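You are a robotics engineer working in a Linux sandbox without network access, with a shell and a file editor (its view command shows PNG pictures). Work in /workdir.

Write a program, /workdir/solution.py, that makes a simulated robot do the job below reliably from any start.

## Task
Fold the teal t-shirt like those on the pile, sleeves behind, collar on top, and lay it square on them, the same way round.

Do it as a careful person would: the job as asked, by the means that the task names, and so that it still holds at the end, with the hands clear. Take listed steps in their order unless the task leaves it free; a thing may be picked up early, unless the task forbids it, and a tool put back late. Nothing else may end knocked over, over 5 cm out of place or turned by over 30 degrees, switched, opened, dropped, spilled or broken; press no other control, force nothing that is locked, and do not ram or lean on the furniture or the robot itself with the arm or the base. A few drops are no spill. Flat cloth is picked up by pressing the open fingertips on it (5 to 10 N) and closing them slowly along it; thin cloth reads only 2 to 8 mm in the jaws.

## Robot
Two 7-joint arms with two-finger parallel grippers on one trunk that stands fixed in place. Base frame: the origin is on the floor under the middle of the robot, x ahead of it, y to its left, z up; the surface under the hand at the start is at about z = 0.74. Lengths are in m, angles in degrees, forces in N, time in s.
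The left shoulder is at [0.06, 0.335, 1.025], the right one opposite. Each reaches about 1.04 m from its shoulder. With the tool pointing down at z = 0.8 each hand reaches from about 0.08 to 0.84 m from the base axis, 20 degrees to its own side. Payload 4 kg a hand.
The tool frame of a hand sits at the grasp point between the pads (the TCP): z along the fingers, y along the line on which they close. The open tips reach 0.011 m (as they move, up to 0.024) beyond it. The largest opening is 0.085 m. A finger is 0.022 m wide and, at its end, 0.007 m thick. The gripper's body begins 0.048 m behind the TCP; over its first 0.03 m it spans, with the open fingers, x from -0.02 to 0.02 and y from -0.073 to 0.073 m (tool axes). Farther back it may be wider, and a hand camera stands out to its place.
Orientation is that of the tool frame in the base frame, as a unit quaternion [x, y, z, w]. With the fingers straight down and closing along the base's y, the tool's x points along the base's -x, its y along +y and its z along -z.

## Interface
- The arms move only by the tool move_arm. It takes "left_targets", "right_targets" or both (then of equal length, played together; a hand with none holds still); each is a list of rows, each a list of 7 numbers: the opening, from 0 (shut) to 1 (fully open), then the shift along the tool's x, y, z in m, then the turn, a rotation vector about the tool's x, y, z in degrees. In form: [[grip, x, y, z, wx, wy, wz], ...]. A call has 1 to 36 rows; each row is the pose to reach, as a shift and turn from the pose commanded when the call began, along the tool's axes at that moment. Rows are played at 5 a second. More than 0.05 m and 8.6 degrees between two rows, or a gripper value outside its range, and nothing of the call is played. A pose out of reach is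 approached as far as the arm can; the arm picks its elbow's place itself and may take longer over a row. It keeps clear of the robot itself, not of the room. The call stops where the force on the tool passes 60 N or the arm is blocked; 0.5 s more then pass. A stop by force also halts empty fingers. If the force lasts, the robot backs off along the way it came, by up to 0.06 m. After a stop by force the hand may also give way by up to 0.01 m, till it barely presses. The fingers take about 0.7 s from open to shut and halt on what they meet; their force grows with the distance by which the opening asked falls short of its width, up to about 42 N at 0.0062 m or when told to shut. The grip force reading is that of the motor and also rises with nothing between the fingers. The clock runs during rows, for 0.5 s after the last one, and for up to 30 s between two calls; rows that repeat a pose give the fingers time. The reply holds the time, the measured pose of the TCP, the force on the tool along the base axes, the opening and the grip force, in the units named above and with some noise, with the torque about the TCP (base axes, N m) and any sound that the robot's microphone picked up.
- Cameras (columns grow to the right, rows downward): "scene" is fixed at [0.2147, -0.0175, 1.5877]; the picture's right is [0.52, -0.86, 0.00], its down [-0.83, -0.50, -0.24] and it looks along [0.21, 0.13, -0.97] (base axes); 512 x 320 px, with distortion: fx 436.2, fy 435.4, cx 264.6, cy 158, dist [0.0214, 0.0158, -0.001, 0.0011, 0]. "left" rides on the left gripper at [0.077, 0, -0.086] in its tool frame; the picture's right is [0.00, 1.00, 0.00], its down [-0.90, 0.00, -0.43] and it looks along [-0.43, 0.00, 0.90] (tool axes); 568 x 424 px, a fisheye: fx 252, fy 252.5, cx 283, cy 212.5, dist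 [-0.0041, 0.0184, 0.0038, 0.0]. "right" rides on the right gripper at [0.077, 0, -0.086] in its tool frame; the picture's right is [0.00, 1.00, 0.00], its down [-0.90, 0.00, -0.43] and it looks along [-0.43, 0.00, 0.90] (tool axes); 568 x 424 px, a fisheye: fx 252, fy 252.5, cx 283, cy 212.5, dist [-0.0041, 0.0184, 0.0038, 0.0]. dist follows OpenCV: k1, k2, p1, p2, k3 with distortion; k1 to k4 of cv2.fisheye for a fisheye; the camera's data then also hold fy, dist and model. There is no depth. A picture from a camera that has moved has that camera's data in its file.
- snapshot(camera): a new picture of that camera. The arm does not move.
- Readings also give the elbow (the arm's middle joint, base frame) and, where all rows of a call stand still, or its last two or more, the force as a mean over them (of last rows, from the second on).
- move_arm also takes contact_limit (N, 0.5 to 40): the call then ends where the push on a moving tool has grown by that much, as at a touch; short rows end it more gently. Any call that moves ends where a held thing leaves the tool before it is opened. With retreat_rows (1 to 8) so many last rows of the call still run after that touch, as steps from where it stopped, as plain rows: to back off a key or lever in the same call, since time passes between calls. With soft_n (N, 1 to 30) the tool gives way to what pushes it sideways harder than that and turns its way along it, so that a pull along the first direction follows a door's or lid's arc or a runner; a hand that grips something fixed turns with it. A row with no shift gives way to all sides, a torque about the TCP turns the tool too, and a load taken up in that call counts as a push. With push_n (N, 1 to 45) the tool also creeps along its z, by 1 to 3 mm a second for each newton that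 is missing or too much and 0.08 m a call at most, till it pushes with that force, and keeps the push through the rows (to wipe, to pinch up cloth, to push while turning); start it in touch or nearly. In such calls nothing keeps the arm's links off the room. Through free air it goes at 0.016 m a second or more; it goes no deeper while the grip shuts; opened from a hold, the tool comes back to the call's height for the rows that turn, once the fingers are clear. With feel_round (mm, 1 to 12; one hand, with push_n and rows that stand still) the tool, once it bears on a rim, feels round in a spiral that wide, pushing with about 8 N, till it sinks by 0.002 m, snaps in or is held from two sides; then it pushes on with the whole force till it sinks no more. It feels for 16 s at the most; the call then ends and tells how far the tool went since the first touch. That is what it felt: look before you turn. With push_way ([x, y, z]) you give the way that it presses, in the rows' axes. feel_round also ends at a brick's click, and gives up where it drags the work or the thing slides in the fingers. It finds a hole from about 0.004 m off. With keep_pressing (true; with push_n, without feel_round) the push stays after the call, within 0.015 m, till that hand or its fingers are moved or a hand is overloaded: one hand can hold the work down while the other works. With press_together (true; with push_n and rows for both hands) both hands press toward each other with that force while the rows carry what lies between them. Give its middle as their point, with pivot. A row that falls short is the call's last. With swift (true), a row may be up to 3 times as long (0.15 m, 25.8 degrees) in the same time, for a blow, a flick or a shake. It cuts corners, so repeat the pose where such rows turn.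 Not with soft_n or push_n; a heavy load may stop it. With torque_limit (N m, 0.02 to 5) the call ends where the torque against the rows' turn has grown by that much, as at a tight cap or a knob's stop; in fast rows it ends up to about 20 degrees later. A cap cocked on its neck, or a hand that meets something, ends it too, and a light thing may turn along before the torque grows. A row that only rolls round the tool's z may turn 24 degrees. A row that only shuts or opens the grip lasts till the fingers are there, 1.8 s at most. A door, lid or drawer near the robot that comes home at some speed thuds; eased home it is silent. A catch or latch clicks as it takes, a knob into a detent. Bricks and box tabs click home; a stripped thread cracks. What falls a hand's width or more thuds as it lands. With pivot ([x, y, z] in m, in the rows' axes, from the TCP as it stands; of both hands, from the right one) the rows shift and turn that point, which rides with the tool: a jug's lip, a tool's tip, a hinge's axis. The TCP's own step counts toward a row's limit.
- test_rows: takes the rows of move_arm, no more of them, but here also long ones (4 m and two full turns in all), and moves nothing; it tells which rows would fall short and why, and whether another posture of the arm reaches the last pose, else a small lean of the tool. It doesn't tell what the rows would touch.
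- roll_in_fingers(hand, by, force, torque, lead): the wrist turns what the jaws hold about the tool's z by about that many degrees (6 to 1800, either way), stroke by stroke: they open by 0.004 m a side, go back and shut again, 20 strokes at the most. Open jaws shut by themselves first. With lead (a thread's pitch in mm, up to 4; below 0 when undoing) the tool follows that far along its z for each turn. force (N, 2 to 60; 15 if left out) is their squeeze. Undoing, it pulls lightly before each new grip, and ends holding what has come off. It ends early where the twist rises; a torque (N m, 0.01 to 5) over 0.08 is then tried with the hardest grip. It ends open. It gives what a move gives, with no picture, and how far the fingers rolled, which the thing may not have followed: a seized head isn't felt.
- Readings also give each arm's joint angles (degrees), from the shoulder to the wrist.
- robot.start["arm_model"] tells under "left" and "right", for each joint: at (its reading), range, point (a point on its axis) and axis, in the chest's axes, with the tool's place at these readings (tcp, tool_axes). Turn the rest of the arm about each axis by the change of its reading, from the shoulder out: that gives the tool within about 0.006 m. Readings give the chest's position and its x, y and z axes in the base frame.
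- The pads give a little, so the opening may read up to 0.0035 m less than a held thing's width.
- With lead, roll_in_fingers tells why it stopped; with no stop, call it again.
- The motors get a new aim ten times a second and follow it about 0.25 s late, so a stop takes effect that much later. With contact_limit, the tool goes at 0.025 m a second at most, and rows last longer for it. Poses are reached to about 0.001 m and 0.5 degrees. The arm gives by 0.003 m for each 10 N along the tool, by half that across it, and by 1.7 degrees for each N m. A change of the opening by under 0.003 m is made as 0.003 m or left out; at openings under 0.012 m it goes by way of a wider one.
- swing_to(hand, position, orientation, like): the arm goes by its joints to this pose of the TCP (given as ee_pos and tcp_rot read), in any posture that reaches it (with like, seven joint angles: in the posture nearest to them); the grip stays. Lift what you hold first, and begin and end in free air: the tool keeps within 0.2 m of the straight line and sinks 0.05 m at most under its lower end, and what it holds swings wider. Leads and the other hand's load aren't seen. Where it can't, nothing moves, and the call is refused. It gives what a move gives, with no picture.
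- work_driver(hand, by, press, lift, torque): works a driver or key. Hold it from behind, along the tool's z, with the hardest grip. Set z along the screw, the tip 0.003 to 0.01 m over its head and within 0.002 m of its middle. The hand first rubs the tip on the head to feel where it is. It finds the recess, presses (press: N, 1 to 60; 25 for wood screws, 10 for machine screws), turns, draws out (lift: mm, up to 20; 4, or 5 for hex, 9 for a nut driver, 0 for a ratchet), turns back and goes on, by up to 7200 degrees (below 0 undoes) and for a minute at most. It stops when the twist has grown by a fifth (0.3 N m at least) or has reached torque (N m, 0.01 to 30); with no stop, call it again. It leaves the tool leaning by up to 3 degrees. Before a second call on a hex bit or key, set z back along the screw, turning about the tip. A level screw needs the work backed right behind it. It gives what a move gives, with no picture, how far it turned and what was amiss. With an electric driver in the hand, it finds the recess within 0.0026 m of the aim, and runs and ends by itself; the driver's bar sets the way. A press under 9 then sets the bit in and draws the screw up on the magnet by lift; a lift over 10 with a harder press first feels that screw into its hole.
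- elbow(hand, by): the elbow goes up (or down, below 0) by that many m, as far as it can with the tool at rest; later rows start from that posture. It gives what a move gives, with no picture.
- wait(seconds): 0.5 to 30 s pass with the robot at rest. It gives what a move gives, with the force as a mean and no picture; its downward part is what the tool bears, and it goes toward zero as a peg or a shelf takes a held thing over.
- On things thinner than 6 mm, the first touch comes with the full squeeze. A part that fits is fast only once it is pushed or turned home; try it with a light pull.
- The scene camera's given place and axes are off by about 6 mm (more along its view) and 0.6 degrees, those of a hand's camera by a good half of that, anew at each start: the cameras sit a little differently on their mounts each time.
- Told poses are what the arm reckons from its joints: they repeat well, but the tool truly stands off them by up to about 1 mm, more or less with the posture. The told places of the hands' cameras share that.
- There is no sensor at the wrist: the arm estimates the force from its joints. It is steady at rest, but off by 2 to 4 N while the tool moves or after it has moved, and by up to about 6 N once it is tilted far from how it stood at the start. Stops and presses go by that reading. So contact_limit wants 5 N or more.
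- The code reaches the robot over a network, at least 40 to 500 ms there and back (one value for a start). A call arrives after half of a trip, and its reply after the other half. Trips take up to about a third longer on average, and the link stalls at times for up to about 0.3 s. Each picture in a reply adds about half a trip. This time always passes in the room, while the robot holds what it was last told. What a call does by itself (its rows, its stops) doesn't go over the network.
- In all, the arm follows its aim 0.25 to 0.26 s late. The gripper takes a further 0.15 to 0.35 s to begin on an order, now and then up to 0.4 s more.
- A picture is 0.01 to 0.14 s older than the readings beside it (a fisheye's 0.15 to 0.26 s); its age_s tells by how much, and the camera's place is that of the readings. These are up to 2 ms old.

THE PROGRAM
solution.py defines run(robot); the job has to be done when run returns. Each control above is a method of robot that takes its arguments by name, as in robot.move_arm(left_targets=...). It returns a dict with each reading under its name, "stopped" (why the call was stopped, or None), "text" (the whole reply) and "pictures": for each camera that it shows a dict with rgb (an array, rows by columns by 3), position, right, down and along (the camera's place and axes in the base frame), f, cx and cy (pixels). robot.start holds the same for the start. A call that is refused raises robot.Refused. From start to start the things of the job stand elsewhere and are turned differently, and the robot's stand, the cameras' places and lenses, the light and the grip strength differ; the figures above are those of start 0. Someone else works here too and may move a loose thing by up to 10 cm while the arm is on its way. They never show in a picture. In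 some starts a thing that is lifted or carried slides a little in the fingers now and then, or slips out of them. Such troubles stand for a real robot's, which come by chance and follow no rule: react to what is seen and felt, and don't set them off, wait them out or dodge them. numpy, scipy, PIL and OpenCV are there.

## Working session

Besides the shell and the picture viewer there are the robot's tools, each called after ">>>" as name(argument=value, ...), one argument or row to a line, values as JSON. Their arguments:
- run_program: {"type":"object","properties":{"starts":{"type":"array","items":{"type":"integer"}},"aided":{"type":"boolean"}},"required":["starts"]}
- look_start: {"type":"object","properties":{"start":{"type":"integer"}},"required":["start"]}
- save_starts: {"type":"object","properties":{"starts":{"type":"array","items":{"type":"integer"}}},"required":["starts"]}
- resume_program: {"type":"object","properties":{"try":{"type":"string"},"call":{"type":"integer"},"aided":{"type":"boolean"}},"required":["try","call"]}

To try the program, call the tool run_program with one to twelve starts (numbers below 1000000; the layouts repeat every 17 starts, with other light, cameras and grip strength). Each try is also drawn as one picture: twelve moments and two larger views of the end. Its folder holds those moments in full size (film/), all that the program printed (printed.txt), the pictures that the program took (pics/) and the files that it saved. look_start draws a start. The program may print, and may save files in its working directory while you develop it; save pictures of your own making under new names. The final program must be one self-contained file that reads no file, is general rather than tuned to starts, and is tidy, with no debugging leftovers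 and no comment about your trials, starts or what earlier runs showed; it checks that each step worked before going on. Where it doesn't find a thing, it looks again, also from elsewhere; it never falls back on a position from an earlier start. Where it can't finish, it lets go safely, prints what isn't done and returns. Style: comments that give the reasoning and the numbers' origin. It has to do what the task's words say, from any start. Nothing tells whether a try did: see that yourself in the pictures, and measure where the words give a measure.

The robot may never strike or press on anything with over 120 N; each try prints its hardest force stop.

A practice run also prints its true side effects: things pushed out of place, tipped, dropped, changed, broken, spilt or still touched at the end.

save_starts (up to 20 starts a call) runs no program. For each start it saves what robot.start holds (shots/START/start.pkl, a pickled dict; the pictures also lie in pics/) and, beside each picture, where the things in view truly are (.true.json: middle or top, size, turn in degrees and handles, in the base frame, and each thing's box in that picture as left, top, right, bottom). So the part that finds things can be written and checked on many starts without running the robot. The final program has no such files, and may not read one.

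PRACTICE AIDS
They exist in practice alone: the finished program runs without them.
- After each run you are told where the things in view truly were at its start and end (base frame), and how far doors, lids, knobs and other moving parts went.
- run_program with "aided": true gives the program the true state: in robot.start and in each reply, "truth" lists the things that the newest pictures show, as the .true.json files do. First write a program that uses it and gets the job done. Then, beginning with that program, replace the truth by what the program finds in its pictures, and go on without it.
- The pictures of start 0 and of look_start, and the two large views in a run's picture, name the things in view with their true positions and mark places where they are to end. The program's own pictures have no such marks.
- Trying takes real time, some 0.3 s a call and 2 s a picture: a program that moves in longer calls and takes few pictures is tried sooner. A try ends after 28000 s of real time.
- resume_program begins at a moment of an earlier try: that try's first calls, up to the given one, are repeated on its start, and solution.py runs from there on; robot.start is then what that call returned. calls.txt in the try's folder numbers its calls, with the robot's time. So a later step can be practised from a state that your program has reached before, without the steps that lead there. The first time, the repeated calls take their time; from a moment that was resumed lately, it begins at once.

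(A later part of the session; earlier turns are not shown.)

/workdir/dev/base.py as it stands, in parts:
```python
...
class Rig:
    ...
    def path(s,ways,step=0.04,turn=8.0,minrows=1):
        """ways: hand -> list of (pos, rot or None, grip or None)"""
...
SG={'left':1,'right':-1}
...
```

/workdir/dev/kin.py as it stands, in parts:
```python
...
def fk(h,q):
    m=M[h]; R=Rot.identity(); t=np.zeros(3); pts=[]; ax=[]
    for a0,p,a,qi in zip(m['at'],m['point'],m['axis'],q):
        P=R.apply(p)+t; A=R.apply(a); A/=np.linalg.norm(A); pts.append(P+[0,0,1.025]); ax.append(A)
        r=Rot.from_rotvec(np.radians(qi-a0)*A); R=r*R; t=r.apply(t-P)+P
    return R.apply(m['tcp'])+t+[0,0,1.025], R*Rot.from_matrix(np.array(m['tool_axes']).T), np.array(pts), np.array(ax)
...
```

>>> run_program(
  starts=[103,104,106,110,111,112,113,114,115,116,117,118],
)

```text
start 103: the program ran to its end; ended at 129 s after 47 calls; force stops 0; side effects: none; picture: runs/007_start103/film.png
truly, at the start (base frame, m): teal t-shirt middle [0.524, 0.147, 0.742], its own corners (two of the hem, then the upper outer ends) [[0.289, 0.309, 0.742], [0.296, -0.024, 0.742], [0.644, -0.103, 0.743], [0.634, 0.402, 0.743]], the middle of its top edge [0.727, 0.151, 0.742], 100% lying open; folded teal t-shirt middle [0.495, -0.373, 0.771], turned -105.0 degrees; folded teal t-shirt middle [0.504, -0.373, 0.75], turned -107.0 degrees
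truly, at the end (base frame, m): teal t-shirt middle [0.472, -0.371, 0.798], its own corners (two of the hem, then the upper outer ends) [[0.544, -0.359, 0.8], [0.508, -0.415, 0.796], [0.536, -0.353, 0.798], [0.496, -0.431, 0.809]], the middle of its top edge [0.585, -0.401, 0.792], 27% lying open; folded teal t-shirt middle [0.495, -0.373, 0.771], turned -105.0 degrees; folded teal t-shirt middle [0.504, -0.373, 0.75], turned -107.0 degrees; duster middle [0.36, -0.609, 0.761], its own corners [[0.444, -0.545, 0.746], [0.436, -0.634, 0.741], [0.361, -0.695, 0.741], [0.356, -0.546, 0.768]], 24% lying open

start 104: the program ran to its end; ended at 80 s after 33 calls; force stops 0; side effects: none; picture: runs/007_start104/film.png
truly, at the start (base frame, m): teal t-shirt middle [0.509, 0.065, 0.742], its own corners (two of the hem, then the upper outer ends) [[0.288, 0.245, 0.742], [0.268, -0.087, 0.742], [0.608, -0.194, 0.743], [0.639, 0.309, 0.743]], the middle of its top edge [0.712, 0.052, 0.742], 100% lying open; folded teal t-shirt middle [0.401, -0.438, 0.771], turned -80.0 degrees; folded teal t-shirt middle [0.412, -0.426, 0.75], turned -83.0 degrees
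truly, at the end (base frame, m): teal t-shirt middle [0.515, 0.073, 0.748], its own corners (two of the hem, then the upper outer ends) [[0.286, 0.12, 0.742], [0.287, 0.066, 0.741], [0.625, 0.075, 0.753], [0.62, 0.105, 0.754]], the middle of its top edge [0.712, 0.054, 0.742], 51% lying open; folded teal t-shirt middle [0.401, -0.438, 0.771], turned -80.0 degrees; folded teal t-shirt middle [0.412, -0.426, 0.75], turned -83.0 degrees
Not done: stopped in row 12 (left hand): the arm was blocked (upper arm on something outside); the commanded pose is now the measured one

start 106: the program ran to its end; ended at 90 s after 39 calls; force stops 0; side effects: club tee is still touched; picture: runs/007_start106/film.png
truly, at the start (base frame, m): teal t-shirt middle [0.535, 0.048, 0.742], its own corners (two of the hem, then the upper outer ends) [[0.252, 0.089, 0.742], [0.406, -0.206, 0.742], [0.752, -0.123, 0.743], [0.52, 0.325, 0.743]], the middle of its top edge [0.714, 0.141, 0.742], 100% lying open; folded teal t-shirt middle [0.436, -0.436, 0.771], turned -78.0 degrees; folded teal t-shirt middle [0.446, -0.424, 0.75], turned -80.0 degrees
truly, at the end (base frame, m): teal t-shirt middle [0.585, 0.068, 0.803], its own corners (two of the hem, then the upper outer ends) [[0.487, 0.044, 0.742], [0.541, 0.001, 0.741], [0.567, 0.06, 0.741], [0.626, 0.039, 0.763]], the middle of its top edge [0.677, 0.108, 0.742], 23% lying open
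Not done: stopped in row 9 (left hand): the arm was blocked (upper arm on something outside); the commanded pose is now the measured one

start 110: the program ran to its end; ended at 110 s after 47 calls; force stops 0; side effects: none; picture: runs/007_start110/film.png
truly, at the start (base frame, m): teal t-shirt middle [0.466, 0.043, 0.742], its own corners (two of the hem, then the upper outer ends) [[0.212, 0.172, 0.742], [0.263, -0.157, 0.742], [0.617, -0.188, 0.743], [0.54, 0.31, 0.743]], the middle of its top edge [0.666, 0.074, 0.742], 100% lying open; folded teal t-shirt middle [0.439, -0.426, 0.771], turned -88.0 degrees; folded teal t-shirt middle [0.449, -0.421, 0.75], turned -91.0 degrees
truly, at the end (base frame, m): teal t-shirt middle [0.341, -0.443, 0.782], its own corners (two of the hem, then the upper outer ends) [[0.405, -0.378, 0.786], [0.408, -0.449, 0.788], [0.376, -0.433, 0.786], [0.394, -0.463, 0.797]], the middle of its top edge [0.456, -0.413, 0.783], 28% lying open; folded teal t-shirt middle [0.449, -0.421, 0.75], turned -91.0 degrees; folded teal t-shirt middle [0.439, -0.426, 0.771], turned -88.0 degrees; duster middle [0.36, -0.709, 0.761], its own corners [[0.443, -0.645, 0.746], [0.435, -0.734, 0.741], [0.361, -0.795, 0.741], [0.356, -0.646, 0.768]], 24% lying open

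start 111: the program ran to its end; ended at 90 s after 39 calls; force stops 0; side effects: club tee is still touched; picture: runs/007_start111/film.png
truly, at the start (base frame, m): teal t-shirt middle [0.479, 0.048, 0.742], its own corners (two of the hem, then the upper outer ends) [[0.215, 0.155, 0.742], [0.293, -0.168, 0.742], [0.649, -0.171, 0.743], [0.531, 0.32, 0.743]], the middle of its top edge [0.676, 0.095, 0.742], 100% lying open; folded teal t-shirt middle [0.362, -0.436, 0.771], turned -75.0 degrees; folded teal t-shirt middle [0.371, -0.424, 0.75], turned -77.0 degrees
truly, at the end (base frame, m): teal t-shirt middle [0.558, 0.064, 0.845], its own corners (two of the hem, then the upper outer ends) [[0.525, 0.121, 0.742], [0.55, 0.044, 0.742], [0.536, 0.058, 0.787], [0.592, 0.045, 0.796]], the middle of its top edge [0.595, 0.072, 0.742], 10% lying open
Not done: stopped in row 11 (left hand): the arm was blocked (upper arm on something outside); the commanded pose is now the measured one

start 112: the program ran to its end; ended at 126 s after 47 calls; force stops 0; side effects: none; picture: runs/007_start112/film.png
truly, at the start (base frame, m): teal t-shirt middle [0.468, 0.082, 0.742], its own corners (two of the hem, then the upper outer ends) [[0.22, 0.223, 0.742], [0.255, -0.108, 0.742], [0.609, -0.157, 0.743], [0.556, 0.345, 0.743]], the middle of its top edge [0.67, 0.103, 0.742], 100% lying open; folded teal t-shirt middle [0.507, -0.373, 0.771], turned -88.0 degrees; folded teal t-shirt middle [0.518, -0.368, 0.75], turned -90.0 degrees
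truly, at the end (base frame, m): teal t-shirt middle [0.49, -0.376, 0.796], its own corners (two of the hem, then the upper outer ends) [[0.563, -0.35, 0.792], [0.548, -0.393, 0.804], [0.564, -0.35, 0.798], [0.548, -0.388, 0.804]], the middle of its top edge [0.604, -0.369, 0.783], 30% lying open; folded teal t-shirt middle [0.507, -0.373, 0.771], turned -88.0 degrees; folded teal t-shirt middle [0.518, -0.368, 0.75], turned -90.0 degrees; duster middle [0.36, -0.659, 0.761], its own corners [[0.443, -0.595, 0.746], [0.435, -0.684, 0.741], [0.361, -0.745, 0.741], [0.356, -0.596, 0.768]], 24% lying open

start 113: the program ran to its end; ended at 118 s after 47 calls; force stops 0; side effects: none; picture: runs/007_start113/film.png
truly, at the start (base frame, m): teal t-shirt middle [0.512, 0.011, 0.742], its own corners (two of the hem, then the upper outer ends) [[0.235, 0.078, 0.742], [0.36, -0.23, 0.742], [0.713, -0.179, 0.743], [0.523, 0.288, 0.743]], the middle of its top edge [0.7, 0.088, 0.742], 100% lying open; folded teal t-shirt middle [0.427, -0.363, 0.771], turned -116.0 degrees; folded teal t-shirt middle [0.436, -0.359, 0.75], turned -119.0 degrees
truly, at the end (base frame, m): teal t-shirt middle [0.34, -0.38, 0.783], its own corners (two of the hem, then the upper outer ends) [[0.426, -0.396, 0.79], [0.398, -0.441, 0.798], [0.376, -0.411, 0.79], [0.37, -0.441, 0.8]], the middle of its top edge [0.449, -0.41, 0.783], 26% lying open; folded teal t-shirt middle [0.436, -0.359, 0.75], turned -119.0 degrees; folded teal t-shirt middle [0.427, -0.363, 0.771], turned -116.0 degrees

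start 114: the program ran to its end; ended at 109 s after 47 calls; force stops 0; side effects: none; picture: runs/007_start114/film.png
truly, at the start (base frame, m): teal t-shirt middle [0.496, -0.025, 0.742], its own corners (two of the hem, then the upper outer ends) [[0.256, 0.129, 0.742], [0.274, -0.204, 0.742], [0.624, -0.271, 0.743], [0.597, 0.233, 0.743]], the middle of its top edge [0.699, -0.015, 0.742], 100% lying open; folded teal t-shirt middle [0.417, -0.383, 0.771], turned -122.0 degrees; folded teal t-shirt middle [0.425, -0.38, 0.75], turned -125.0 degrees
truly, at the end (base frame, m): teal t-shirt middle [0.397, -0.365, 0.795], its own corners (two of the hem, then the upper outer ends) [[0.489, -0.384, 0.797], [0.467, -0.453, 0.786], [0.448, -0.374, 0.787], [0.408, -0.424, 0.796]], the middle of its top edge [0.493, -0.42, 0.784], 27% lying open; folded teal t-shirt middle [0.417, -0.383, 0.771], turned -122.0 degrees; folded teal t-shirt middle [0.425, -0.38, 0.75], turned -125.0 degrees; duster middle [0.36, -0.709, 0.761], its own corners [[0.444, -0.645, 0.746], [0.436, -0.734, 0.741], [0.361, -0.795, 0.741], [0.356, -0.646, 0.768]], 24% lying open

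start 115: the program ran to its end; ended at 110 s after 47 calls; force stops 0; side effects: none; picture: runs/007_start115/film.png
truly, at the start (base frame, m): teal t-shirt middle [0.531, 0.103, 0.742], its own corners (two of the hem, then the upper outer ends) [[0.281, 0.239, 0.742], [0.322, -0.091, 0.742], [0.676, -0.133, 0.743], [0.613, 0.367, 0.743]], the middle of its top edge [0.732, 0.128, 0.742], 100% lying open; folded teal t-shirt middle [0.457, -0.33, 0.771], turned -59.0 degrees; folded teal t-shirt middle [0.463, -0.325, 0.75], turned -62.0 degrees
truly, at the end (base frame, m): teal t-shirt middle [0.436, -0.338, 0.797], its own corners (two of the hem, then the upper outer ends) [[0.483, -0.287, 0.801], [0.519, -0.305, 0.795], [0.471, -0.309, 0.793], [0.504, -0.344, 0.805]], the middle of its top edge [0.528, -0.279, 0.783], 27% lying open; folded teal t-shirt middle [0.463, -0.325, 0.75], turned -62.0 degrees; folded teal t-shirt middle [0.457, -0.33, 0.771], turned -59.0 degrees; duster middle [0.41, -0.659, 0.761], its own corners [[0.493, -0.595, 0.746], [0.485, -0.684, 0.741], [0.411, -0.745, 0.741], [0.406, -0.596, 0.768]], 24% lying open

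start 116: the program ran to its end; ended at 89 s after 39 calls; force stops 0; side effects: club tee is still touched; picture: runs/007_start116/film.png
truly, at the start (base frame, m): teal t-shirt middle [0.5, 0.013, 0.742], its own corners (two of the hem, then the upper outer ends) [[0.277, 0.191, 0.742], [0.26, -0.142, 0.742], [0.602, -0.245, 0.743], [0.627, 0.259, 0.743]], the middle of its top edge [0.703, 0.002, 0.742], 100% lying open; folded teal t-shirt middle [0.449, -0.392, 0.771], turned -59.0 degrees; folded teal t-shirt middle [0.454, -0.387, 0.75], turned -62.0 degrees
truly, at the end (base frame, m): teal t-shirt middle [0.559, 0.021, 0.813], its own corners (two of the hem, then the upper outer ends) [[0.472, 0.035, 0.742], [0.512, -0.022, 0.742], [0.563, 0.018, 0.75], [0.55, 0.02, 0.762]], the middle of its top edge [0.649, 0.009, 0.749], 21% lying open; folded teal t-shirt middle [0.449, -0.392, 0.771], turned -59.0 degrees; folded teal t-shirt middle [0.454, -0.387, 0.75], turned -62.0 degrees
Not done: stopped in row 9 (left hand): the arm was blocked (upper arm on something outside); the commanded pose is now the measured one

start 117: the program ran to its end; ended at 107 s after 47 calls; force stops 0; side effects: none; picture: runs/007_start117/film.png
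truly, at the start (base frame, m): teal t-shirt middle [0.523, -0.046, 0.742], its own corners (two of the hem, then the upper outer ends) [[0.275, 0.094, 0.742], [0.311, -0.237, 0.742], [0.665, -0.284, 0.743], [0.609, 0.217, 0.743]], the middle of its top edge [0.725, -0.024, 0.742], 100% lying open; folded teal t-shirt middle [0.444, -0.349, 0.771], turned -91.0 degrees; folded teal t-shirt middle [0.454, -0.347, 0.75], turned -93.0 degrees
truly, at the end (base frame, m): teal t-shirt middle [0.416, -0.344, 0.798], its own corners (two of the hem, then the upper outer ends) [[0.497, -0.317, 0.804], [0.499, -0.341, 0.8], [0.471, -0.325, 0.79], [0.449, -0.388, 0.8]], the middle of its top edge [0.526, -0.351, 0.783], 25% lying open; folded teal t-shirt middle [0.454, -0.347, 0.75], turned -93.0 degrees; folded teal t-shirt middle [0.444, -0.349, 0.771], turned -91.0 degrees

start 118: the program ran to its end; ended at 83 s after 33 calls; force stops 0; side effects: none; picture: runs/007_start118/film.png
truly, at the start (base frame, m): teal t-shirt middle [0.504, 0.066, 0.742], its own corners (two of the hem, then the upper outer ends) [[0.269, 0.228, 0.742], [0.276, -0.105, 0.742], [0.624, -0.183, 0.743], [0.613, 0.321, 0.743]], the middle of its top edge [0.707, 0.071, 0.742], 100% lying open; folded teal t-shirt middle [0.389, -0.361, 0.771], turned -92.0 degrees; folded teal t-shirt middle [0.399, -0.361, 0.75], turned -95.0 degrees
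truly, at the end (base frame, m): teal t-shirt middle [0.501, 0.07, 0.747], its own corners (two of the hem, then the upper outer ends) [[0.27, 0.106, 0.742], [0.271, 0.047, 0.742], [0.604, 0.099, 0.745], [0.603, 0.012, 0.741]], the middle of its top edge [0.699, 0.074, 0.744], 50% lying open; folded teal t-shirt middle [0.389, -0.361, 0.771], turned -92.0 degrees; folded teal t-shirt middle [0.399, -0.361, 0.75], turned -95.0 degrees
Not done: stopped in row 11 (left hand): the arm was blocked (upper arm on something outside); the commanded pose is now the measured one
```

```bash
cd /workdir; for k in 104 106 118; do echo == $k; grep  '^  t=\|left_elbow\|leant\|hardest' runs/007_start$k/log.txt | tail -n 7 | cut -c1-230; done; for k in 103 110 112 113 114 115 117; do echo == $k; grep  'VARY\|pile\|HOVER\|PINCH \|EDGES\|^UP\|^OVER\|^DOWN' runs/007_start$k/log.txt | cut -c1-200; done
```

```text
== 104
  t=69.0 | l [0.298, 0.016, 0.773] F[2.6, 2.0, 2.7] w0.0027 g42.8 q[34, 40, -27, 115, 33, 32, -80] | r [0.681, -0.013, 0.775] F[0.0, -1.1, 2.4] w0.0025 g43.0 q[40, 55, 6, 83, 48, 22, -84] 
  t=72.5 | l [0.299, 0.016, 0.833] F[0.9, 0.9, -0.6] w0.0295 g0.0 q[30, 34, -33, 113, 27, 42, -74] | r [0.68, -0.014, 0.832] F[-0.8, 0.2, -1.5] w0.0293 g0.1 q[37, 50, 2, 82, 45, 30, -77] 
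  t=75.3 | l [0.51, 0.18, 1.12] F[1.1, -0.2, 0.8] w0.0853 g0.0 q[-3, 23, -36, 68, 15, 89, -30] | r [0.508, -0.12, 1.123] F[-0.5, -1.8, -3.0] w0.0853 g0.0 q[12, 24, -24, 64, 11, 90, -33] 
  t=79.9 | l [0.509, 0.208, 1.007] F[1.7, 0.2, -0.7] w0.0473 g0.0 q[-26, 30, -56, 88, 18, 68, 53] | r [0.487, -0.074, 0.994] F[-0.4, 0.6, -2.4] w0.0473 g0.0 q[20, 25, -8, 85, -6, 65, -106] stopped in row 12 (left hand): the arm wa
left_elbow: [0.2438, 0.4299, 1.3901]
the left upper arm leant on something, up to 73 N
hardest press of base, trunk or arm so far: 70 N
== 106
  t=75.2 | l [0.45, 0.165, 0.972] F[1.2, 2.0, -0.4] w0.0473 g0.0 q[-17, 23, -50, 102, 15, 57, 27] | r [0.578, -0.091, 0.974] F[0.8, 1.2, 1.1] w0.0473 g0.1 q[16, 40, -9, 63, -3, 78, -86] 
  t=77.0 | l [0.483, 0.099, 0.805] F[0.6, 1.4, -0.1] w0.0473 g0.0 q[3, 43, -34, 104, 31, 35, 10] | r [0.544, -0.025, 0.807] F[-0.2, 0.1, 0.5] w0.0468 g0.0 q[23, 50, -9, 77, -1, 53, -91] 
  t=78.3 | l [0.483, 0.099, 0.773] F[0.4, 0.2, 0.7] w0.0473 g0.1 q[6, 46, -30, 105, 33, 31, 8] | r [0.544, -0.024, 0.775] F[0.1, 1.9, -1.6] w0.0473 g0.1 q[23, 52, -9, 78, -2, 50, -91] 
  t=87.3 | l [0.484, 0.097, 0.769] F[1.1, 0.7, 7.2] w0.0077 g7.8 q[6, 46, -30, 105, 34, 30, 8] | r [0.544, -0.022, 0.769] F[0.1, 0.1, 8.5] w0.0067 g22.4 q[23, 53, -9, 78, -2, 49, -90] 
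  t=89.6 | l [0.544, 0.132, 0.903] F[0.2, -0.1, -1.2] w0.0072 g6.0 q[-23, 39, -52, 103, 22, 33, 30] | r [0.611, 0.002, 0.904] F[-2.0, 0.5, 1.6] w0.0067 g22.4 q[13, 56, -16, 50, -12, 77, -83] stopped in row 9 (left hand): the arm w
left_elbow: [0.2991, 0.4379, 1.3541]
the left upper arm leant on something, up to 33 N
== 118
  t=72.1 | l [0.286, -0.006, 0.773] F[0.9, 1.3, 1.2] w0.0036 g22.3 q[38, 41, -26, 113, 31, 33, -87] | r [0.669, 0.002, 0.773] F[-1.1, -1.5, 1.9] w0.0032 g21.8 q[33, 55, -4, 80, 42, 28, -68] 
  t=74.9 | l [0.286, -0.006, 0.834] F[0.4, -0.4, -0.4] w0.0295 g0.1 q[34, 35, -32, 110, 26, 43, -83] | r [0.668, 0.002, 0.831] F[1.3, -1.0, 0.4] w0.0293 g0.0 q[31, 50, -7, 78, 39, 34, -63] 
  t=78.1 | l [0.51, 0.178, 1.121] F[0.5, -0.8, 0.7] w0.0852 g0.1 q[-2, 24, -36, 68, 16, 90, -31] | r [0.506, -0.12, 1.121] F[2.2, -1.4, 0.8] w0.0852 g0.1 q[12, 24, -25, 65, 12, 90, -34] 
  t=82.6 | l [0.478, 0.207, 0.992] F[0.0, 0.6, -0.6] w0.0473 g0.1 q[-29, 27, -57, 96, 16, 62, 56] | r [0.48, -0.078, 0.982] F[1.1, -1.5, 0.7] w0.0473 g0.0 q[17, 25, -11, 88, -6, 63, -109] stopped in row 11 (left hand): the arm was
left_elbow: [0.2201, 0.43, 1.401]
the left upper arm leant on something, up to 72 N
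hardest press of base, trunk or arm so far: 69 N
== 103
VARY {'GRIP_SPAN': 0.058, 'PINCH_LEAN': 12, 'CARRY_LEAN': 33, 'CROSS_OPEN': 0.55, 'RELEASE': 'pat'}
  pile z 0.7687 [array([ 0.494 , -0.3663]), array([ 0.4937, -0.3734])] [-13.827026724553946, -14.739583593298278]
  pile z 0.7703 [array([ 0.4919, -0.3739]), array([ 0.4929, -0.373 ])] [-13.853627687151658, -14.6628011864386]
pile [ 0.4931 -0.3731] -14.6877 0.7733 (0.902, 0.803)
HOVER 0.0012 [ 0.0011 -0.0003] -0.0281 0.8516 0.5487 (0.848, 0.545)
PINCH [(0.0045, 10.4), (0.0045, 7.0)]
EDGES [0.16  0.163 0.164 0.246 0.146] [0.087 0.088 0.089 0.088 0.084]
HOVER 0.0054 [ 0.0022 -0.006 ] 0.2693 0.9002 0.5514 (0.795, 0.555)
PINCH [(0.0045, 8.8), (0.0057, 7.1)]
EDGES [0.089 0.091 0.09  0.088 0.086] [0.098 0.094 0.093 0.094 0.091]
HOVER 0.0052 [ 0.0051 -0.0026] 0.3512 0.7057 0.7908 (0.682, 0.778)
PINCH [(0.0063, 27.9), (0.0063, 14.6)]
UP [0.006, 0.006]
OVER [0.0057, 0.006]
pile again [ 0.4967 -0.3713] -14.1962 0.0047 (0.849, 0.831) (0.783, 0.835)
DOWN [0.0057, 0.006]
== 110
VARY {'GRIP_SPAN': 0.058, 'PINCH_LEAN': 12, 'CARRY_LEAN': 24, 'CROSS_OPEN': 0.68, 'RELEASE': 'pat'}
  pile z 0.774 [array([ 0.4391, -0.4163]), array([ 0.4392, -0.4211])] [2.2931981714625636, 1.8771233897646482]
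  pile z 0.775 [array([ 0.4369, -0.4212]), array([ 0.4385, -0.4208])] [2.1735836812012224, 1.8171819522770818]
pile [ 0.4386 -0.4209] 1.8309 0.778 (0.901, 0.792)
HOVER 0.0093 [ 0.001 -0.001] 1.352 0.742 0.5707 (0.723, 0.576)
PINCH [(0.0033, 21.1), (0.0053, 2.6)]
EDGES [0.161 0.163 0.164 0.245 0.154] [0.075 0.082 0.085 0.087 0.087]
HOVER 0.0112 [-0.0004 -0.0016] -1.2475 0.783 0.5496 (0.706, 0.552)
PINCH [(0.004, 21.1), (0.0048, 4.2)]
EDGES [0.084 0.088 0.089 0.087 0.087] [0.087 0.089 0.091 0.089 0.09 ]
HOVER 0.0043 [-0.0026 -0.0027] -0.1105 0.7685 0.7522 (0.721, 0.749)
PINCH [(0.0099, 16.9), (0.0073, 18.4)]
UP [0.0097, 0.0073]
OVER [0.0097, 0.0073]
pile again [ 0.441  -0.4249] 1.5908 0.0051 (0.891, 0.784) (0.769, 0.789)
DOWN [0.0097, 0.0077]
== 112
VARY {'GRIP_SPAN': 0.066, 'PINCH_LEAN': 8, 'CARRY_LEAN': 24, 'CROSS_OPEN': 0.55, 'RELEASE': 'sweep'}
  pile z 0.7675 [array([ 0.5016, -0.3653]), array([ 0.5017, -0.3732])] [2.6872228896100125, 2.270885493476868]
  pile z 0.7698 [array([ 0.4993, -0.3739]), array([ 0.5004, -0.3725])] [2.384402886557183, 2.15485151825996]
pile [ 0.5007 -0.3726] 2.1895 0.7728 (0.901, 0.792)
HOVER 0.0035 [0.0009 0.0015] 0.2581 0.7901 0.6093 (0.771, 0.61)
PINCH [(0.0048, 5.1), (0.0044, 6.2)]
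EDGES [0.088 0.089 0.087 0.086 0.087] [0.164 0.165 0.166 0.243 0.151]
HOVER 0.0064 [0.0014 0.001 ] 0.6977 0.8212 0.5905 (0.758, 0.585)
PINCH [(0.0048, 3.9), (0.0053, 5.4)]
EDGES [0.088 0.087 0.088 0.09  0.095] [0.088 0.089 0.091 0.092 0.092]
HOVER 0.011 [0.0102 0.0036] 0.075 0.747 0.8071 (0.627, 0.782)
PINCH [(0.008, 12.3), (0.0071, 10.6)]
UP [0.0076, 0.0067]
OVER [0.0071, 0.0067]
pile again [ 0.5116 -0.3671] 2.3928 0.0124 (0.847, 0.791) (0.543, 0.817)
DOWN [0.0071, 0.0071]
== 113
VARY {'GRIP_SPAN': 0.066, 'PINCH_LEAN': 8, 'CARRY_LEAN': 24, 'CROSS_OPEN': 0.68, 'RELEASE': 'pat'}
  pile z 0.7773 [array([ 0.4282, -0.3602]), array([ 0.4281, -0.3621])] [-24.75453766371689, -26.22924345245508]
  pile z 0.7777 [array([ 0.4271, -0.3621]), array([ 0.428 , -0.3621])] [-24.922383673533375, -26.2492919547185]
pile [ 0.428  -0.3621] -26.2493 0.7807 (0.864, 0.802)
HOVER 0.0059 [ 0.0003 -0.0005] -0.6964 0.8307 0.5909 (0.807, 0.597)
PINCH [(0.0048, 4.1), (0.0048, 6.2)]
EDGES [0.164 0.165 0.166 0.245 0.15 ] [0.088 0.088 0.09  0.089 0.089]
HOVER 0.0033 [ 0.0021 -0.0004] -0.2143 0.8486 0.5603 (0.832, 0.555)
PINCH [(0.0048, 3.4), (0.0052, 4.8)]
EDGES [0.091 0.091 0.091 0.088 0.087] [0.096 0.094 0.095 0.093 0.095]
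HOVER 0.007 [-0.0038  0.0071] -0.2569 0.5752 0.7879 (0.502, 0.774)
PINCH [(0.0088, 13.9), (0.0081, 19.6)]
UP [0.0072, 0.0072]
OVER [0.0072, 0.0072]
pile again [ 0.4276 -0.3633] -25.8992 0.002 (0.861, 0.798) (0.845, 0.798)
DOWN [0.0072, 0.0072]
== 114
VARY {'GRIP_SPAN': 0.058, 'PINCH_LEAN': 12, 'CARRY_LEAN': 24, 'CROSS_OPEN': 0.68, 'RELEASE': 'pat'}
  pile z 0.7724 [array([ 0.4208, -0.3774]), array([ 0.4165, -0.3815])] [-30.95316437842729, -31.689997795893532]
  pile z 0.7729 [array([ 0.4178, -0.3829]), array([ 0.4157, -0.3818])] [-31.342331914070883, -31.856385112890138]
pile [ 0.4158 -0.3818] -31.8711 0.7759 (0.877, 0.787)
HOVER 0.0073 [-0.0006 -0.0016] 1.1473 0.7135 0.5456 (0.693, 0.551)
PINCH [(0.0055, 7.1), (0.0048, 8.1)]
EDGES [0.167 0.167 0.167 0.245 0.154] [0.09  0.089 0.089 0.088 0.084]
HOVER 0.0065 [-0.003   0.0005] -0.8375 0.832 0.5369 (0.775, 0.543)
PINCH [(0.0053, 5.1), (0.0044, 6.0)]
EDGES [0.085 0.085 0.085 0.085 0.085] [0.089 0.086 0.084 0.085 0.088]
HOVER 0.0041 [-0.0037  0.002 ] -0.0435 0.8287 0.7217 (0.779, 0.728)
PINCH [(0.008, 15.3), (0.0069, 28.5)]
UP [0.0076, 0.0069]
OVER [0.0071, 0.0069]
pile again [ 0.4169 -0.3829] -31.5091 0.0018 (0.839, 0.82) (0.832, 0.821)
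DOWN [0.0076, 0.0069]
== 115
VARY {'GRIP_SPAN': 0.058, 'PINCH_LEAN': 12, 'CARRY_LEAN': 24, 'CROSS_OPEN': 0.68, 'RELEASE': 'sweep'}
  pile z 0.7659 [array([ 0.4624, -0.3242]), array([ 0.4586, -0.3311])] [31.687161706164574, 31.27973855799263]
  pile z 0.7673 [array([ 0.4583, -0.3315]), array([ 0.4569, -0.3304])] [31.86241021182005, 31.248630222628037]
pile [ 0.4571 -0.3304] 31.2977 0.7703 (0.914, 0.788)
HOVER 0.0049 [ 0.0004 -0.001 ] -0.5035 0.871 0.5626 (0.86, 0.561)
PINCH [(0.0053, 5.2), (0.0048, 6.1)]
EDGES [0.163 0.164 0.164 0.244 0.15 ] [0.084 0.089 0.089 0.088 0.086]
HOVER 0.0035 [ 0.0033 -0.0034] 0.4856 0.836 0.5419 (0.798, 0.535)
PINCH [(0.0048, 7.3), (0.0055, 7.2)]
EDGES [0.087 0.086 0.086 0.084 0.085] [0.088 0.088 0.087 0.087 0.088]
HOVER 0.0017 [0.0003 0.0005] 0.1616 0.8478 0.7918 (0.838, 0.792)
PINCH [(0.0076, 15.4), (0.0069, 34.2)]
UP [0.0071, 0.0069]
OVER [0.0071, 0.0069]
pile again [ 0.4634 -0.3302] 31.6832 0.0067 (0.847, 0.816) (0.72, 0.827)
DOWN [0.0071, 0.0069]
== 117
VARY {'GRIP_SPAN': 0.066, 'PINCH_LEAN': 8, 'CARRY_LEAN': 33, 'CROSS_OPEN': 0.68, 'RELEASE': 'sweep'}
  pile z 0.761 [array([ 0.448, -0.334]), array([ 0.4439, -0.344 ])] [0.0, 0.0020269228340623613]
  pile z 0.7656 [array([ 0.4413, -0.3451]), array([ 0.44  , -0.3421])] [-0.880590584150724, -0.0595259033291029]
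pile [ 0.4411 -0.3429] -0.7558 0.7686 (0.901, 0.785)
HOVER 0.0049 [ 0.0019 -0.0049] 0.0931 0.6979 0.4971 (0.677, 0.496)
PINCH [(0.0056, 5.2), (0.0047, 6.5)]
EDGES [0.156 0.158 0.161 0.243 0.146] [0.086 0.085 0.085 0.085 0.083]
HOVER 0.0044 [-0.0004  0.004 ] -1.0947 0.7717 0.5361 (0.745, 0.528)
PINCH [(0.0047, 4.4), (0.0053, 5.8)]
EDGES [0.086 0.087 0.087 0.086 0.083] [0.091 0.089 0.085 0.085 0.086]
HOVER 0.0053 [ 0.0036 -0.0043] 0.0832 0.741 0.7973 (0.635, 0.798)
PINCH [(0.0068, 31.0), (0.0071, 32.0)]
UP [0.0065, 0.0068]
OVER [0.0065, 0.0068]
pile again [ 0.4502 -0.3489] 0.7051 0.0127 (0.839, 0.794) (0.519, 0.819)
DOWN [0.0065, 0.0068]
```

View /workdir/runs/007_start106/film.png

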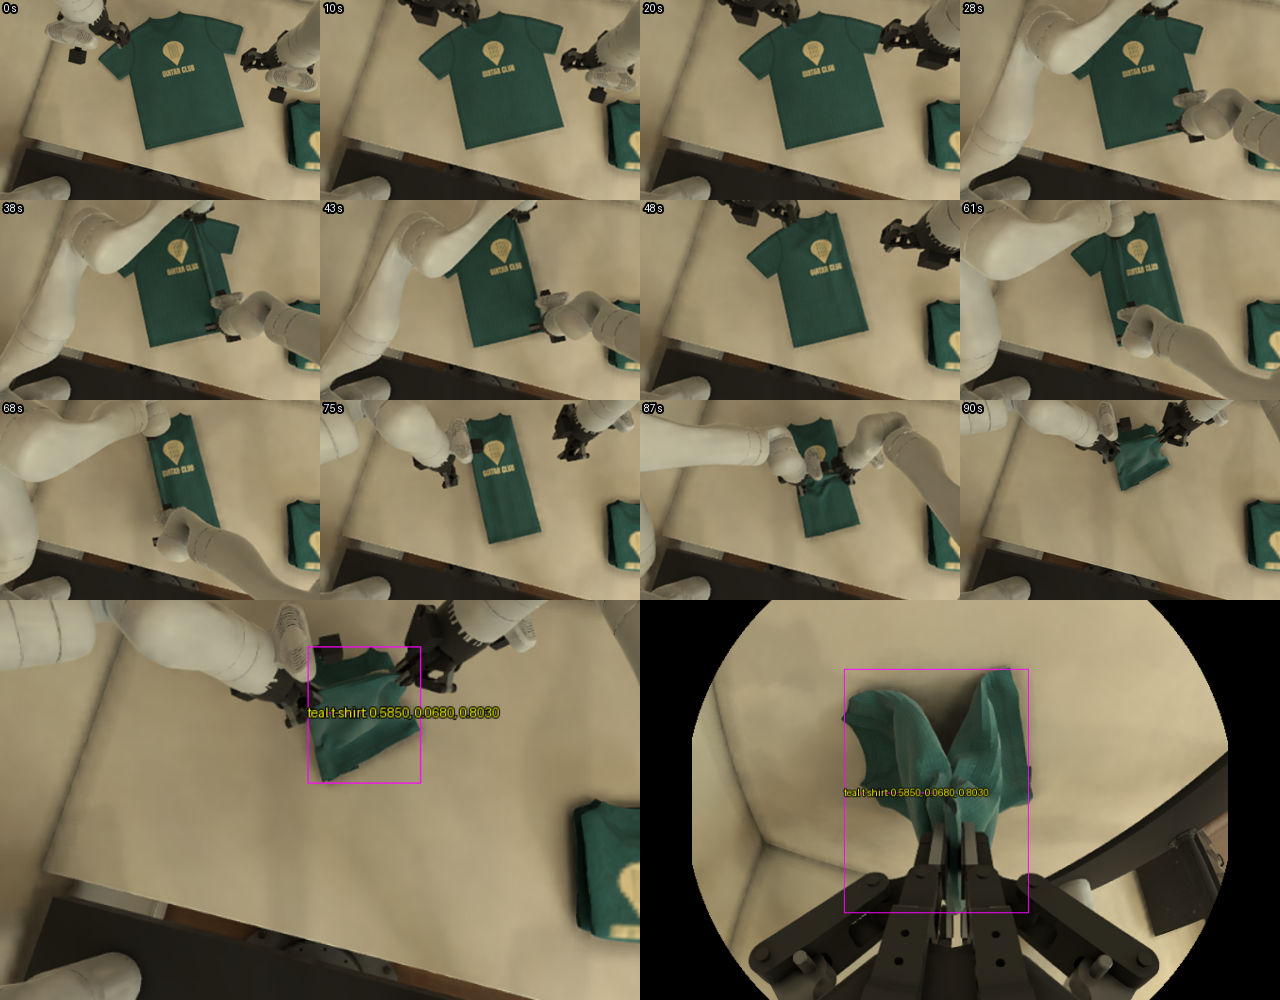

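```bash
cd /workdir; cat > dev/elb.py <<'EOF'
import sys,re; sys.path.insert(0,'/workdir/dev')
from kin import *
def rows(run):
    for l in open(f'/workdir/runs/{run}/log.txt'):
        if l.startswith('  t='):
            qs=[eval(x) for x in re.findall(r'q(\[[^\]]*\])',l)]
            yield float(l.split()[0][2:]),qs
def swivel(h,q):
    P,R,pts,_=fk(h,q); n=pts[5]-pts[1]; n/=np.linalg.norm(n); e=pts[3]-pts[1]
    side=np.cross([0,0,1],n); side/=np.linalg.norm(side); up=np.cross(n,side)
    return np.degrees(np.arctan2(SG[h]*e@side,e@up)),pts[3],pts[5],P
if __name__=='__main__':
    for run in sys.argv[1:]:
        print(run)
        for t,qs in rows(run):
            s,e,w,P=swivel('left',qs[0]); s2,e2,w2,P2=swivel('right',qs[1])
            print(f'{t:6.1f} L sw{s:4.0f} elb{e.round(2)} wr{w.round(2)} q7 {qs[0][6]:4d} | R sw{s2:4.0f} elb{e2.round(2)} wr{w2.round(2)} q7 {qs[1][6]}')
EOF
python3 dev/elb.py 007_start115 007_start104 | cut -c1-150; python3 - <<'EOF'
import pickle,numpy as np
print([np.round(pickle.load(open(f'/workdir/shots/{k}/start.pkl','rb'))['left_elbow'][1],2) for k in range(17)])
EOF
for k in 110 113; do grep  '^  t=\|lean' runs/007_start$k/log.txt | tail -n 12 | cut -c1-200; done
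```

```text
007_start115
   9.6 L sw  19 elb[0.22 0.35 1.41] wr[0.49 0.18 1.43] q7  -30 | R sw  22 elb[ 0.29 -0.34  1.38] wr[ 0.52 -0.15  1.29] q7 143
  19.3 L sw  19 elb[0.22 0.35 1.41] wr[0.49 0.18 1.43] q7  -30 | R sw  16 elb[ 0.23 -0.31  1.41] wr[ 0.49 -0.12  1.43] q7 -35
  20.2 L sw  18 elb[0.22 0.35 1.41] wr[0.49 0.18 1.43] q7  -31 | R sw  16 elb[ 0.23 -0.31  1.41] wr[ 0.49 -0.12  1.43] q7 -35
  22.8 L sw  18 elb[0.22 0.35 1.41] wr[0.49 0.18 1.43] q7  -31 | R sw   4 elb[ 0.11 -0.36  1.44] wr[ 0.42 -0.36  1.37] q7 1
  25.8 L sw  22 elb[0.42 0.21 1.21] wr[0.65 0.03 1.11] q7  -48 | R sw  16 elb[ 0.28 -0.2   1.36] wr[ 0.33 -0.01  1.11] q7 -64
  26.9 L sw  23 elb[0.43 0.21 1.19] wr[0.65 0.02 1.07] q7  -50 | R sw  15 elb[ 0.3  -0.18  1.34] wr[ 0.34 -0.01  1.08] q7 -66
  34.9 L sw  22 elb[0.43 0.21 1.19] wr[0.65 0.03 1.07] q7  -50 | R sw  15 elb[ 0.29 -0.17  1.34] wr[ 0.33 -0.01  1.07] q7 -66
  37.0 L sw  23 elb[0.38 0.32 1.3 ] wr[0.64 0.17 1.23] q7  -37 | R sw  18 elb[ 0.24 -0.15  1.36] wr[0.32 0.13 1.24] q7 -66
  39.8 L sw  22 elb[0.42 0.17 1.16] wr[ 0.66 -0.02  1.07] q7  -48 | R sw  13 elb[ 0.29 -0.21  1.36] wr[ 0.34 -0.06  1.08] q7 -61
  41.9 L sw  24 elb[0.42 0.18 1.19] wr[ 0.66 -0.01  1.15] q7  -47 | R sw  15 elb[ 0.26 -0.25  1.39] wr[ 0.34 -0.06  1.15] q7 -58
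  45.1 L sw  17 elb[0.21 0.34 1.42] wr[0.48 0.18 1.43] q7  -31 | R sw  16 elb[ 0.23 -0.31  1.41] wr[ 0.49 -0.12  1.43] q7 -35
  48.9 L sw  17 elb[0.39 0.28 1.27] wr[0.6  0.13 1.09] q7  -52 | R sw  18 elb[ 0.28 -0.13  1.32] wr[0.32 0.09 1.11] q7 -72
  50.0 L sw  16 elb[0.4  0.27 1.26] wr[0.6  0.13 1.07] q7  -54 | R sw  18 elb[ 0.29 -0.12  1.31] wr[0.32 0.09 1.08] q7 -73
  63.4 L sw  15 elb[0.41 0.26 1.26] wr[0.61 0.12 1.06] q7  -53 | R sw  18 elb[ 0.29 -0.12  1.31] wr[0.32 0.1  1.08] q7 -73
  66.5 L sw  20 elb[0.39 0.17 1.24] wr[ 0.63 -0.03  1.21] q7  -48 | R sw  13 elb[ 0.21 -0.28  1.42] wr[ 0.34 -0.07  1.23] q7 -51
  69.8 L sw  15 elb[0.4  0.27 1.27] wr[0.6  0.13 1.07] q7  -52 | R sw  18 elb[ 0.28 -0.11  1.31] wr[0.32 0.1  1.08] q7 -73
  71.9 L sw  17 elb[0.38 0.28 1.29] wr[0.6  0.13 1.13] q7  -49 | R sw  18 elb[ 0.27 -0.14  1.34] wr[0.32 0.1  1.15] q7 -70
  74.6 L sw  17 elb[0.21 0.34 1.42] wr[0.48 0.18 1.43] q7  -30 | R sw  15 elb[ 0.23 -0.3   1.41] wr[ 0.49 -0.12  1.43] q7 -34
  78.4 L sw  30 elb[0.25 0.44 1.38] wr[0.49 0.27 1.27] q7   52 | R sw   7 elb[ 0.28 -0.29  1.38] wr[ 0.54 -0.16  1.28] q7 -103
  80.1 L sw  30 elb[0.36 0.37 1.32] wr[0.5  0.18 1.11] q7   36 | R sw   9 elb[ 0.35 -0.22  1.31] wr[ 0.53 -0.07  1.11] q7 -109
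  81.2 L sw  30 elb[0.38 0.36 1.3 ] wr[0.5  0.18 1.08] q7   35 | R sw   9 elb[ 0.36 -0.21  1.3 ] wr[ 0.54 -0.08  1.07] q7 -108
  90.8 L sw  29 elb[0.38 0.36 1.3 ] wr[0.5  0.18 1.07] q7   34 | R sw   9 elb[ 0.36 -0.21  1.3 ] wr[ 0.53 -0.07  1.07] q7 -108
  94.0 L sw  42 elb[0.33 0.43 1.33] wr[0.59 0.26 1.32] q7   54 | R sw  14 elb[ 0.36 -0.26  1.31] wr[ 0.64 -0.12  1.32] q7 -106
  96.9 L sw  30 elb[0.32 0.18 1.32] wr[ 0.47 -0.1   1.32] q7   -1 | R sw  16 elb[ 0.36 -0.42  1.31] wr[ 0.67 -0.43  1.32] q7 -59
 101.5 L sw  19 elb[0.25 0.05 1.27] wr[ 0.28 -0.21  1.1 ] q7  -36 | R sw  13 elb[ 0.27 -0.51  1.34] wr[ 0.48 -0.54  1.1 ] q7 -34
 104.9 L sw  20 elb[0.22 0.05 1.29] wr[ 0.24 -0.24  1.16] q7  -35 | R sw  11 elb[ 0.22 -0.49  1.38] wr[ 0.44 -0.56  1.17] q7 -30
 110.0 L sw -33 elb[ 0.04 -0.08  1.13] wr[0.17 0.06 0.88] q7  -37 | R sw   2 elb[ 0.12 -0.32  1.44] wr[ 0.38 -0.21  1.3 ] q7 -92
007_start104
   9.4 L sw  19 elb[0.22 0.35 1.41] wr[0.49 0.18 1.43] q7  -31 | R sw  16 elb[ 0.18 -0.35  1.43] wr[ 0.43 -0.16  1.37] q7 143
  19.3 L sw  19 elb[0.22 0.35 1.41] wr[0.49 0.18 1.43] q7  -31 | R sw  15 elb[ 0.23 -0.3   1.41] wr[ 0.49 -0.12  1.43] q7 -34
  20.5 L sw  19 elb[0.22 0.35 1.41] wr[0.49 0.18 1.43] q7  -31 | R sw  15 elb[ 0.23 -0.3   1.41] wr[ 0.49 -0.12  1.43] q7 -34
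  24.6 L sw  19 elb[0.22 0.35 1.41] wr[0.49 0.18 1.43] q7  -31 | R sw   1 elb[ 0.08 -0.35  1.44] wr[ 0.36 -0.46  1.37] q7 23
  29.5 L sw  14 elb[0.26 0.29 1.39] wr[0.31 0.17 1.11] q7  -61 | R sw  11 elb[ 0.36 -0.08  1.18] wr[0.55 0.15 1.09] q7 -63
  31.1 L sw  11 elb[0.28 0.27 1.38] wr[0.31 0.17 1.08] q7  -65 | R sw  11 elb[ 0.36 -0.07  1.16] wr[0.55 0.16 1.05] q7 -64
  39.6 L sw  10 elb[0.28 0.26 1.37] wr[0.31 0.17 1.07] q7  -66 | R sw  11 elb[ 0.36 -0.07  1.16] wr[0.56 0.15 1.05] q7 -64
  42.1 L sw  17 elb[0.22 0.25 1.4 ] wr[ 0.3  -0.01  1.24] q7  -68 | R sw   9 elb[ 0.32 -0.21  1.33] wr[ 0.54 -0.03  1.21] q7 -54
  45.1 L sw  11 elb[0.27 0.27 1.38] wr[0.31 0.18 1.09] q7  -63 | R sw  11 elb[ 0.36 -0.06  1.15] wr[0.55 0.17 1.05] q7 -63
  47.4 L sw  14 elb[0.22 0.32 1.41] wr[0.31 0.18 1.15] q7  -53 | R sw  10 elb[ 0.35 -0.07  1.18] wr[0.55 0.17 1.11] q7 -60
  50.2 L sw  19 elb[0.22 0.35 1.41] wr[0.49 0.18 1.43] q7  -30 | R sw  13 elb[ 0.23 -0.29  1.41] wr[ 0.49 -0.11  1.43] q7 -34
  53.9 L sw  19 elb[0.28 0.21 1.36] wr[0.3  0.02 1.11] q7  -77 | R sw  -1 elb[ 0.32 -0.12  1.28] wr[0.5  0.02 1.06] q7 -81
  55.6 L sw  18 elb[0.29 0.19 1.35] wr[0.31 0.03 1.08] q7  -79 | R sw  -3 elb[ 0.33 -0.11  1.26] wr[0.5  0.01 1.03] q7 -84
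  63.7 L sw  18 elb[0.29 0.19 1.34] wr[0.3  0.03 1.07] q7  -80 | R sw  -4 elb[ 0.33 -0.11  1.25] wr[0.51 0.01 1.02] q7 -84
  66.3 L sw  11 elb[0.15 0.35 1.44] wr[0.31 0.19 1.23] q7  -39 | R sw   7 elb[ 0.32 -0.06  1.22] wr[0.52 0.18 1.16] q7 -64
  69.0 L sw  18 elb[0.29 0.19 1.35] wr[0.3  0.01 1.09] q7  -80 | R sw  -4 elb[ 0.33 -0.11  1.27] wr[0.51 0.   1.03] q7 -84
  72.5 L sw  19 elb[0.26 0.22 1.38] wr[0.3  0.01 1.14] q7  -74 | R sw  -1 elb[ 0.32 -0.14  1.3 ] wr[ 0.51 -0.    1.08] q7 -77
  75.3 L sw  18 elb[0.22 0.35 1.41] wr[0.49 0.18 1.43] q7  -30 | R sw  13 elb[ 0.23 -0.3   1.41] wr[ 0.48 -0.12  1.43] q7 -33
  79.9 L sw  30 elb[0.24 0.43 1.39] wr[0.49 0.26 1.32] q7   53 | R sw   4 elb[ 0.23 -0.27  1.41] wr[ 0.49 -0.13  1.3 ] q7 -106
[np.float64(0.33), np.float64(0.25), np.float64(0.23), np.float64(0.36), np.float64(0.36), np.float64(0.36), np.float64(0.38), np.float64(0.39), np.float64(0.37), np.float64(0.36), np.float64(0.36), np.float64(0.36), np.float64(0.35), np.float64(0.46), np.float64(0.35), np.float64(0.4), np.float64(0.34)]
  t=95.1 | l [0.571, -0.344, 1.034] F[1.0, -2.8, 0.5] w0.0097 g15.9 q[28, 63, -52, 37, 13, 50, 43] | r [0.577, -0.483, 1.039] F[0.5, 0.5, -0.2] w0.0073 g17.4 q[-35, 42, -16, 52, -12, 97, -66] 
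   lean left 45 0
   lean right 24 0
   lean left 27 0
   lean right 24 0
   lean left 24 0
   lean right 24 0
   lean left 24 0
   lean right 24 0
  t=100.2 | l [0.342, -0.356, 0.821] F[3.7, -1.2, 4.0] w0.0097 g15.8 q[50, 61, -32, 62, 27, 41, 9] | r [0.346, -0.491, 0.82] F[2.4, -1.7, 0.3] w0.0077 g17.6 q[-56, 36, -16, 113, -11, 50, -38] 
  t=106.1 | l [0.329, -0.357, 0.877] F[2.3, -0.1, 1.7] w0.0079 g20.3 q[51, 56, -33, 60, 25, 47, 9] | r [0.334, -0.491, 0.879] F[0.3, -1.6, -0.8] w0.0053 g13.0 q[-58, 28, -16, 111, -11, 59, -39] 
  t=109.7 | l [0.39, -0.238, 0.8] F[1.7, 0.5, 2.1] w0.0847 g0.0 q[7, 83, -50, 106, 47, -33, 36] | r [0.438, -0.378, 1.006] F[-0.7, -0.6, -1.0] w0.0847 g0.2 q[7, 13, -2, 103, 22, 68, -106] 
  t=101.6 | l [0.572, -0.349, 1.04] F[-3.6, -0.3, -0.8] w0.0072 g11.0 q[35, 61, -53, 35, 40, 54, 62] | r [0.518, -0.488, 1.042] F[0.5, 1.2, -1.0] w0.0072 g17.9 q[-37, 26, -5, 79, -22, 79, -78] 
   lean left 24 30
   lean right 24 0
   lean left 42 0
   lean right 24 0
   lean left 24 0
   lean right 24 0
   lean left 24 0
   lean right 24 -3
  t=106.8 | l [0.377, -0.254, 0.822] F[-0.9, -2.2, 1.1] w0.0072 g11.0 q[29, 65, -54, 69, 34, 50, 42] | r [0.313, -0.389, 0.819] F[1.3, -0.2, 2.7] w0.0072 g17.6 q[-49, 27, -11, 137, -37, 30, -44] 
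  t=112.9 | l [0.365, -0.249, 0.879] F[-1.7, 0.1, -2.1] w0.0 g16.3 q[28, 59, -55, 69, 31, 54, 42] | r [0.302, -0.383, 0.879] F[-0.6, -1.0, -1.2] w0.0048 g22.3 q[-47, 15, -7, 135, -31, 44, -52] 
  t=117.4 | l [0.47, -0.181, 0.8] F[-2.9, 1.9, -1.1] w0.0852 g0.1 q[-4, 103, -83, 66, 19, 50, 92] | r [0.449, -0.324, 1.005] F[-1.6, 1.8, -1.0] w0.0852 g0.0 q[14, 22, 2, 91, 15, 81, -133] 
```

```bash
cd /workdir; sed -i "s/m=re.search(r'pile \\\\\[/m=re.search(r'(?m)^(?:shirt.*)?pile \\\\[/" dev/endview.py; grep -n "re.search" dev/endview.py; python3 dev/endview.py 007 103 110 112 113 114 115 117
```

```text
22:        m=re.search(r'(?m)^(?:shirt.*)?pile \[\s*(\S+)\s+(\S+?)\s*\] (\S+)',L); cx,cy,yaw=map(float,m.groups())
```

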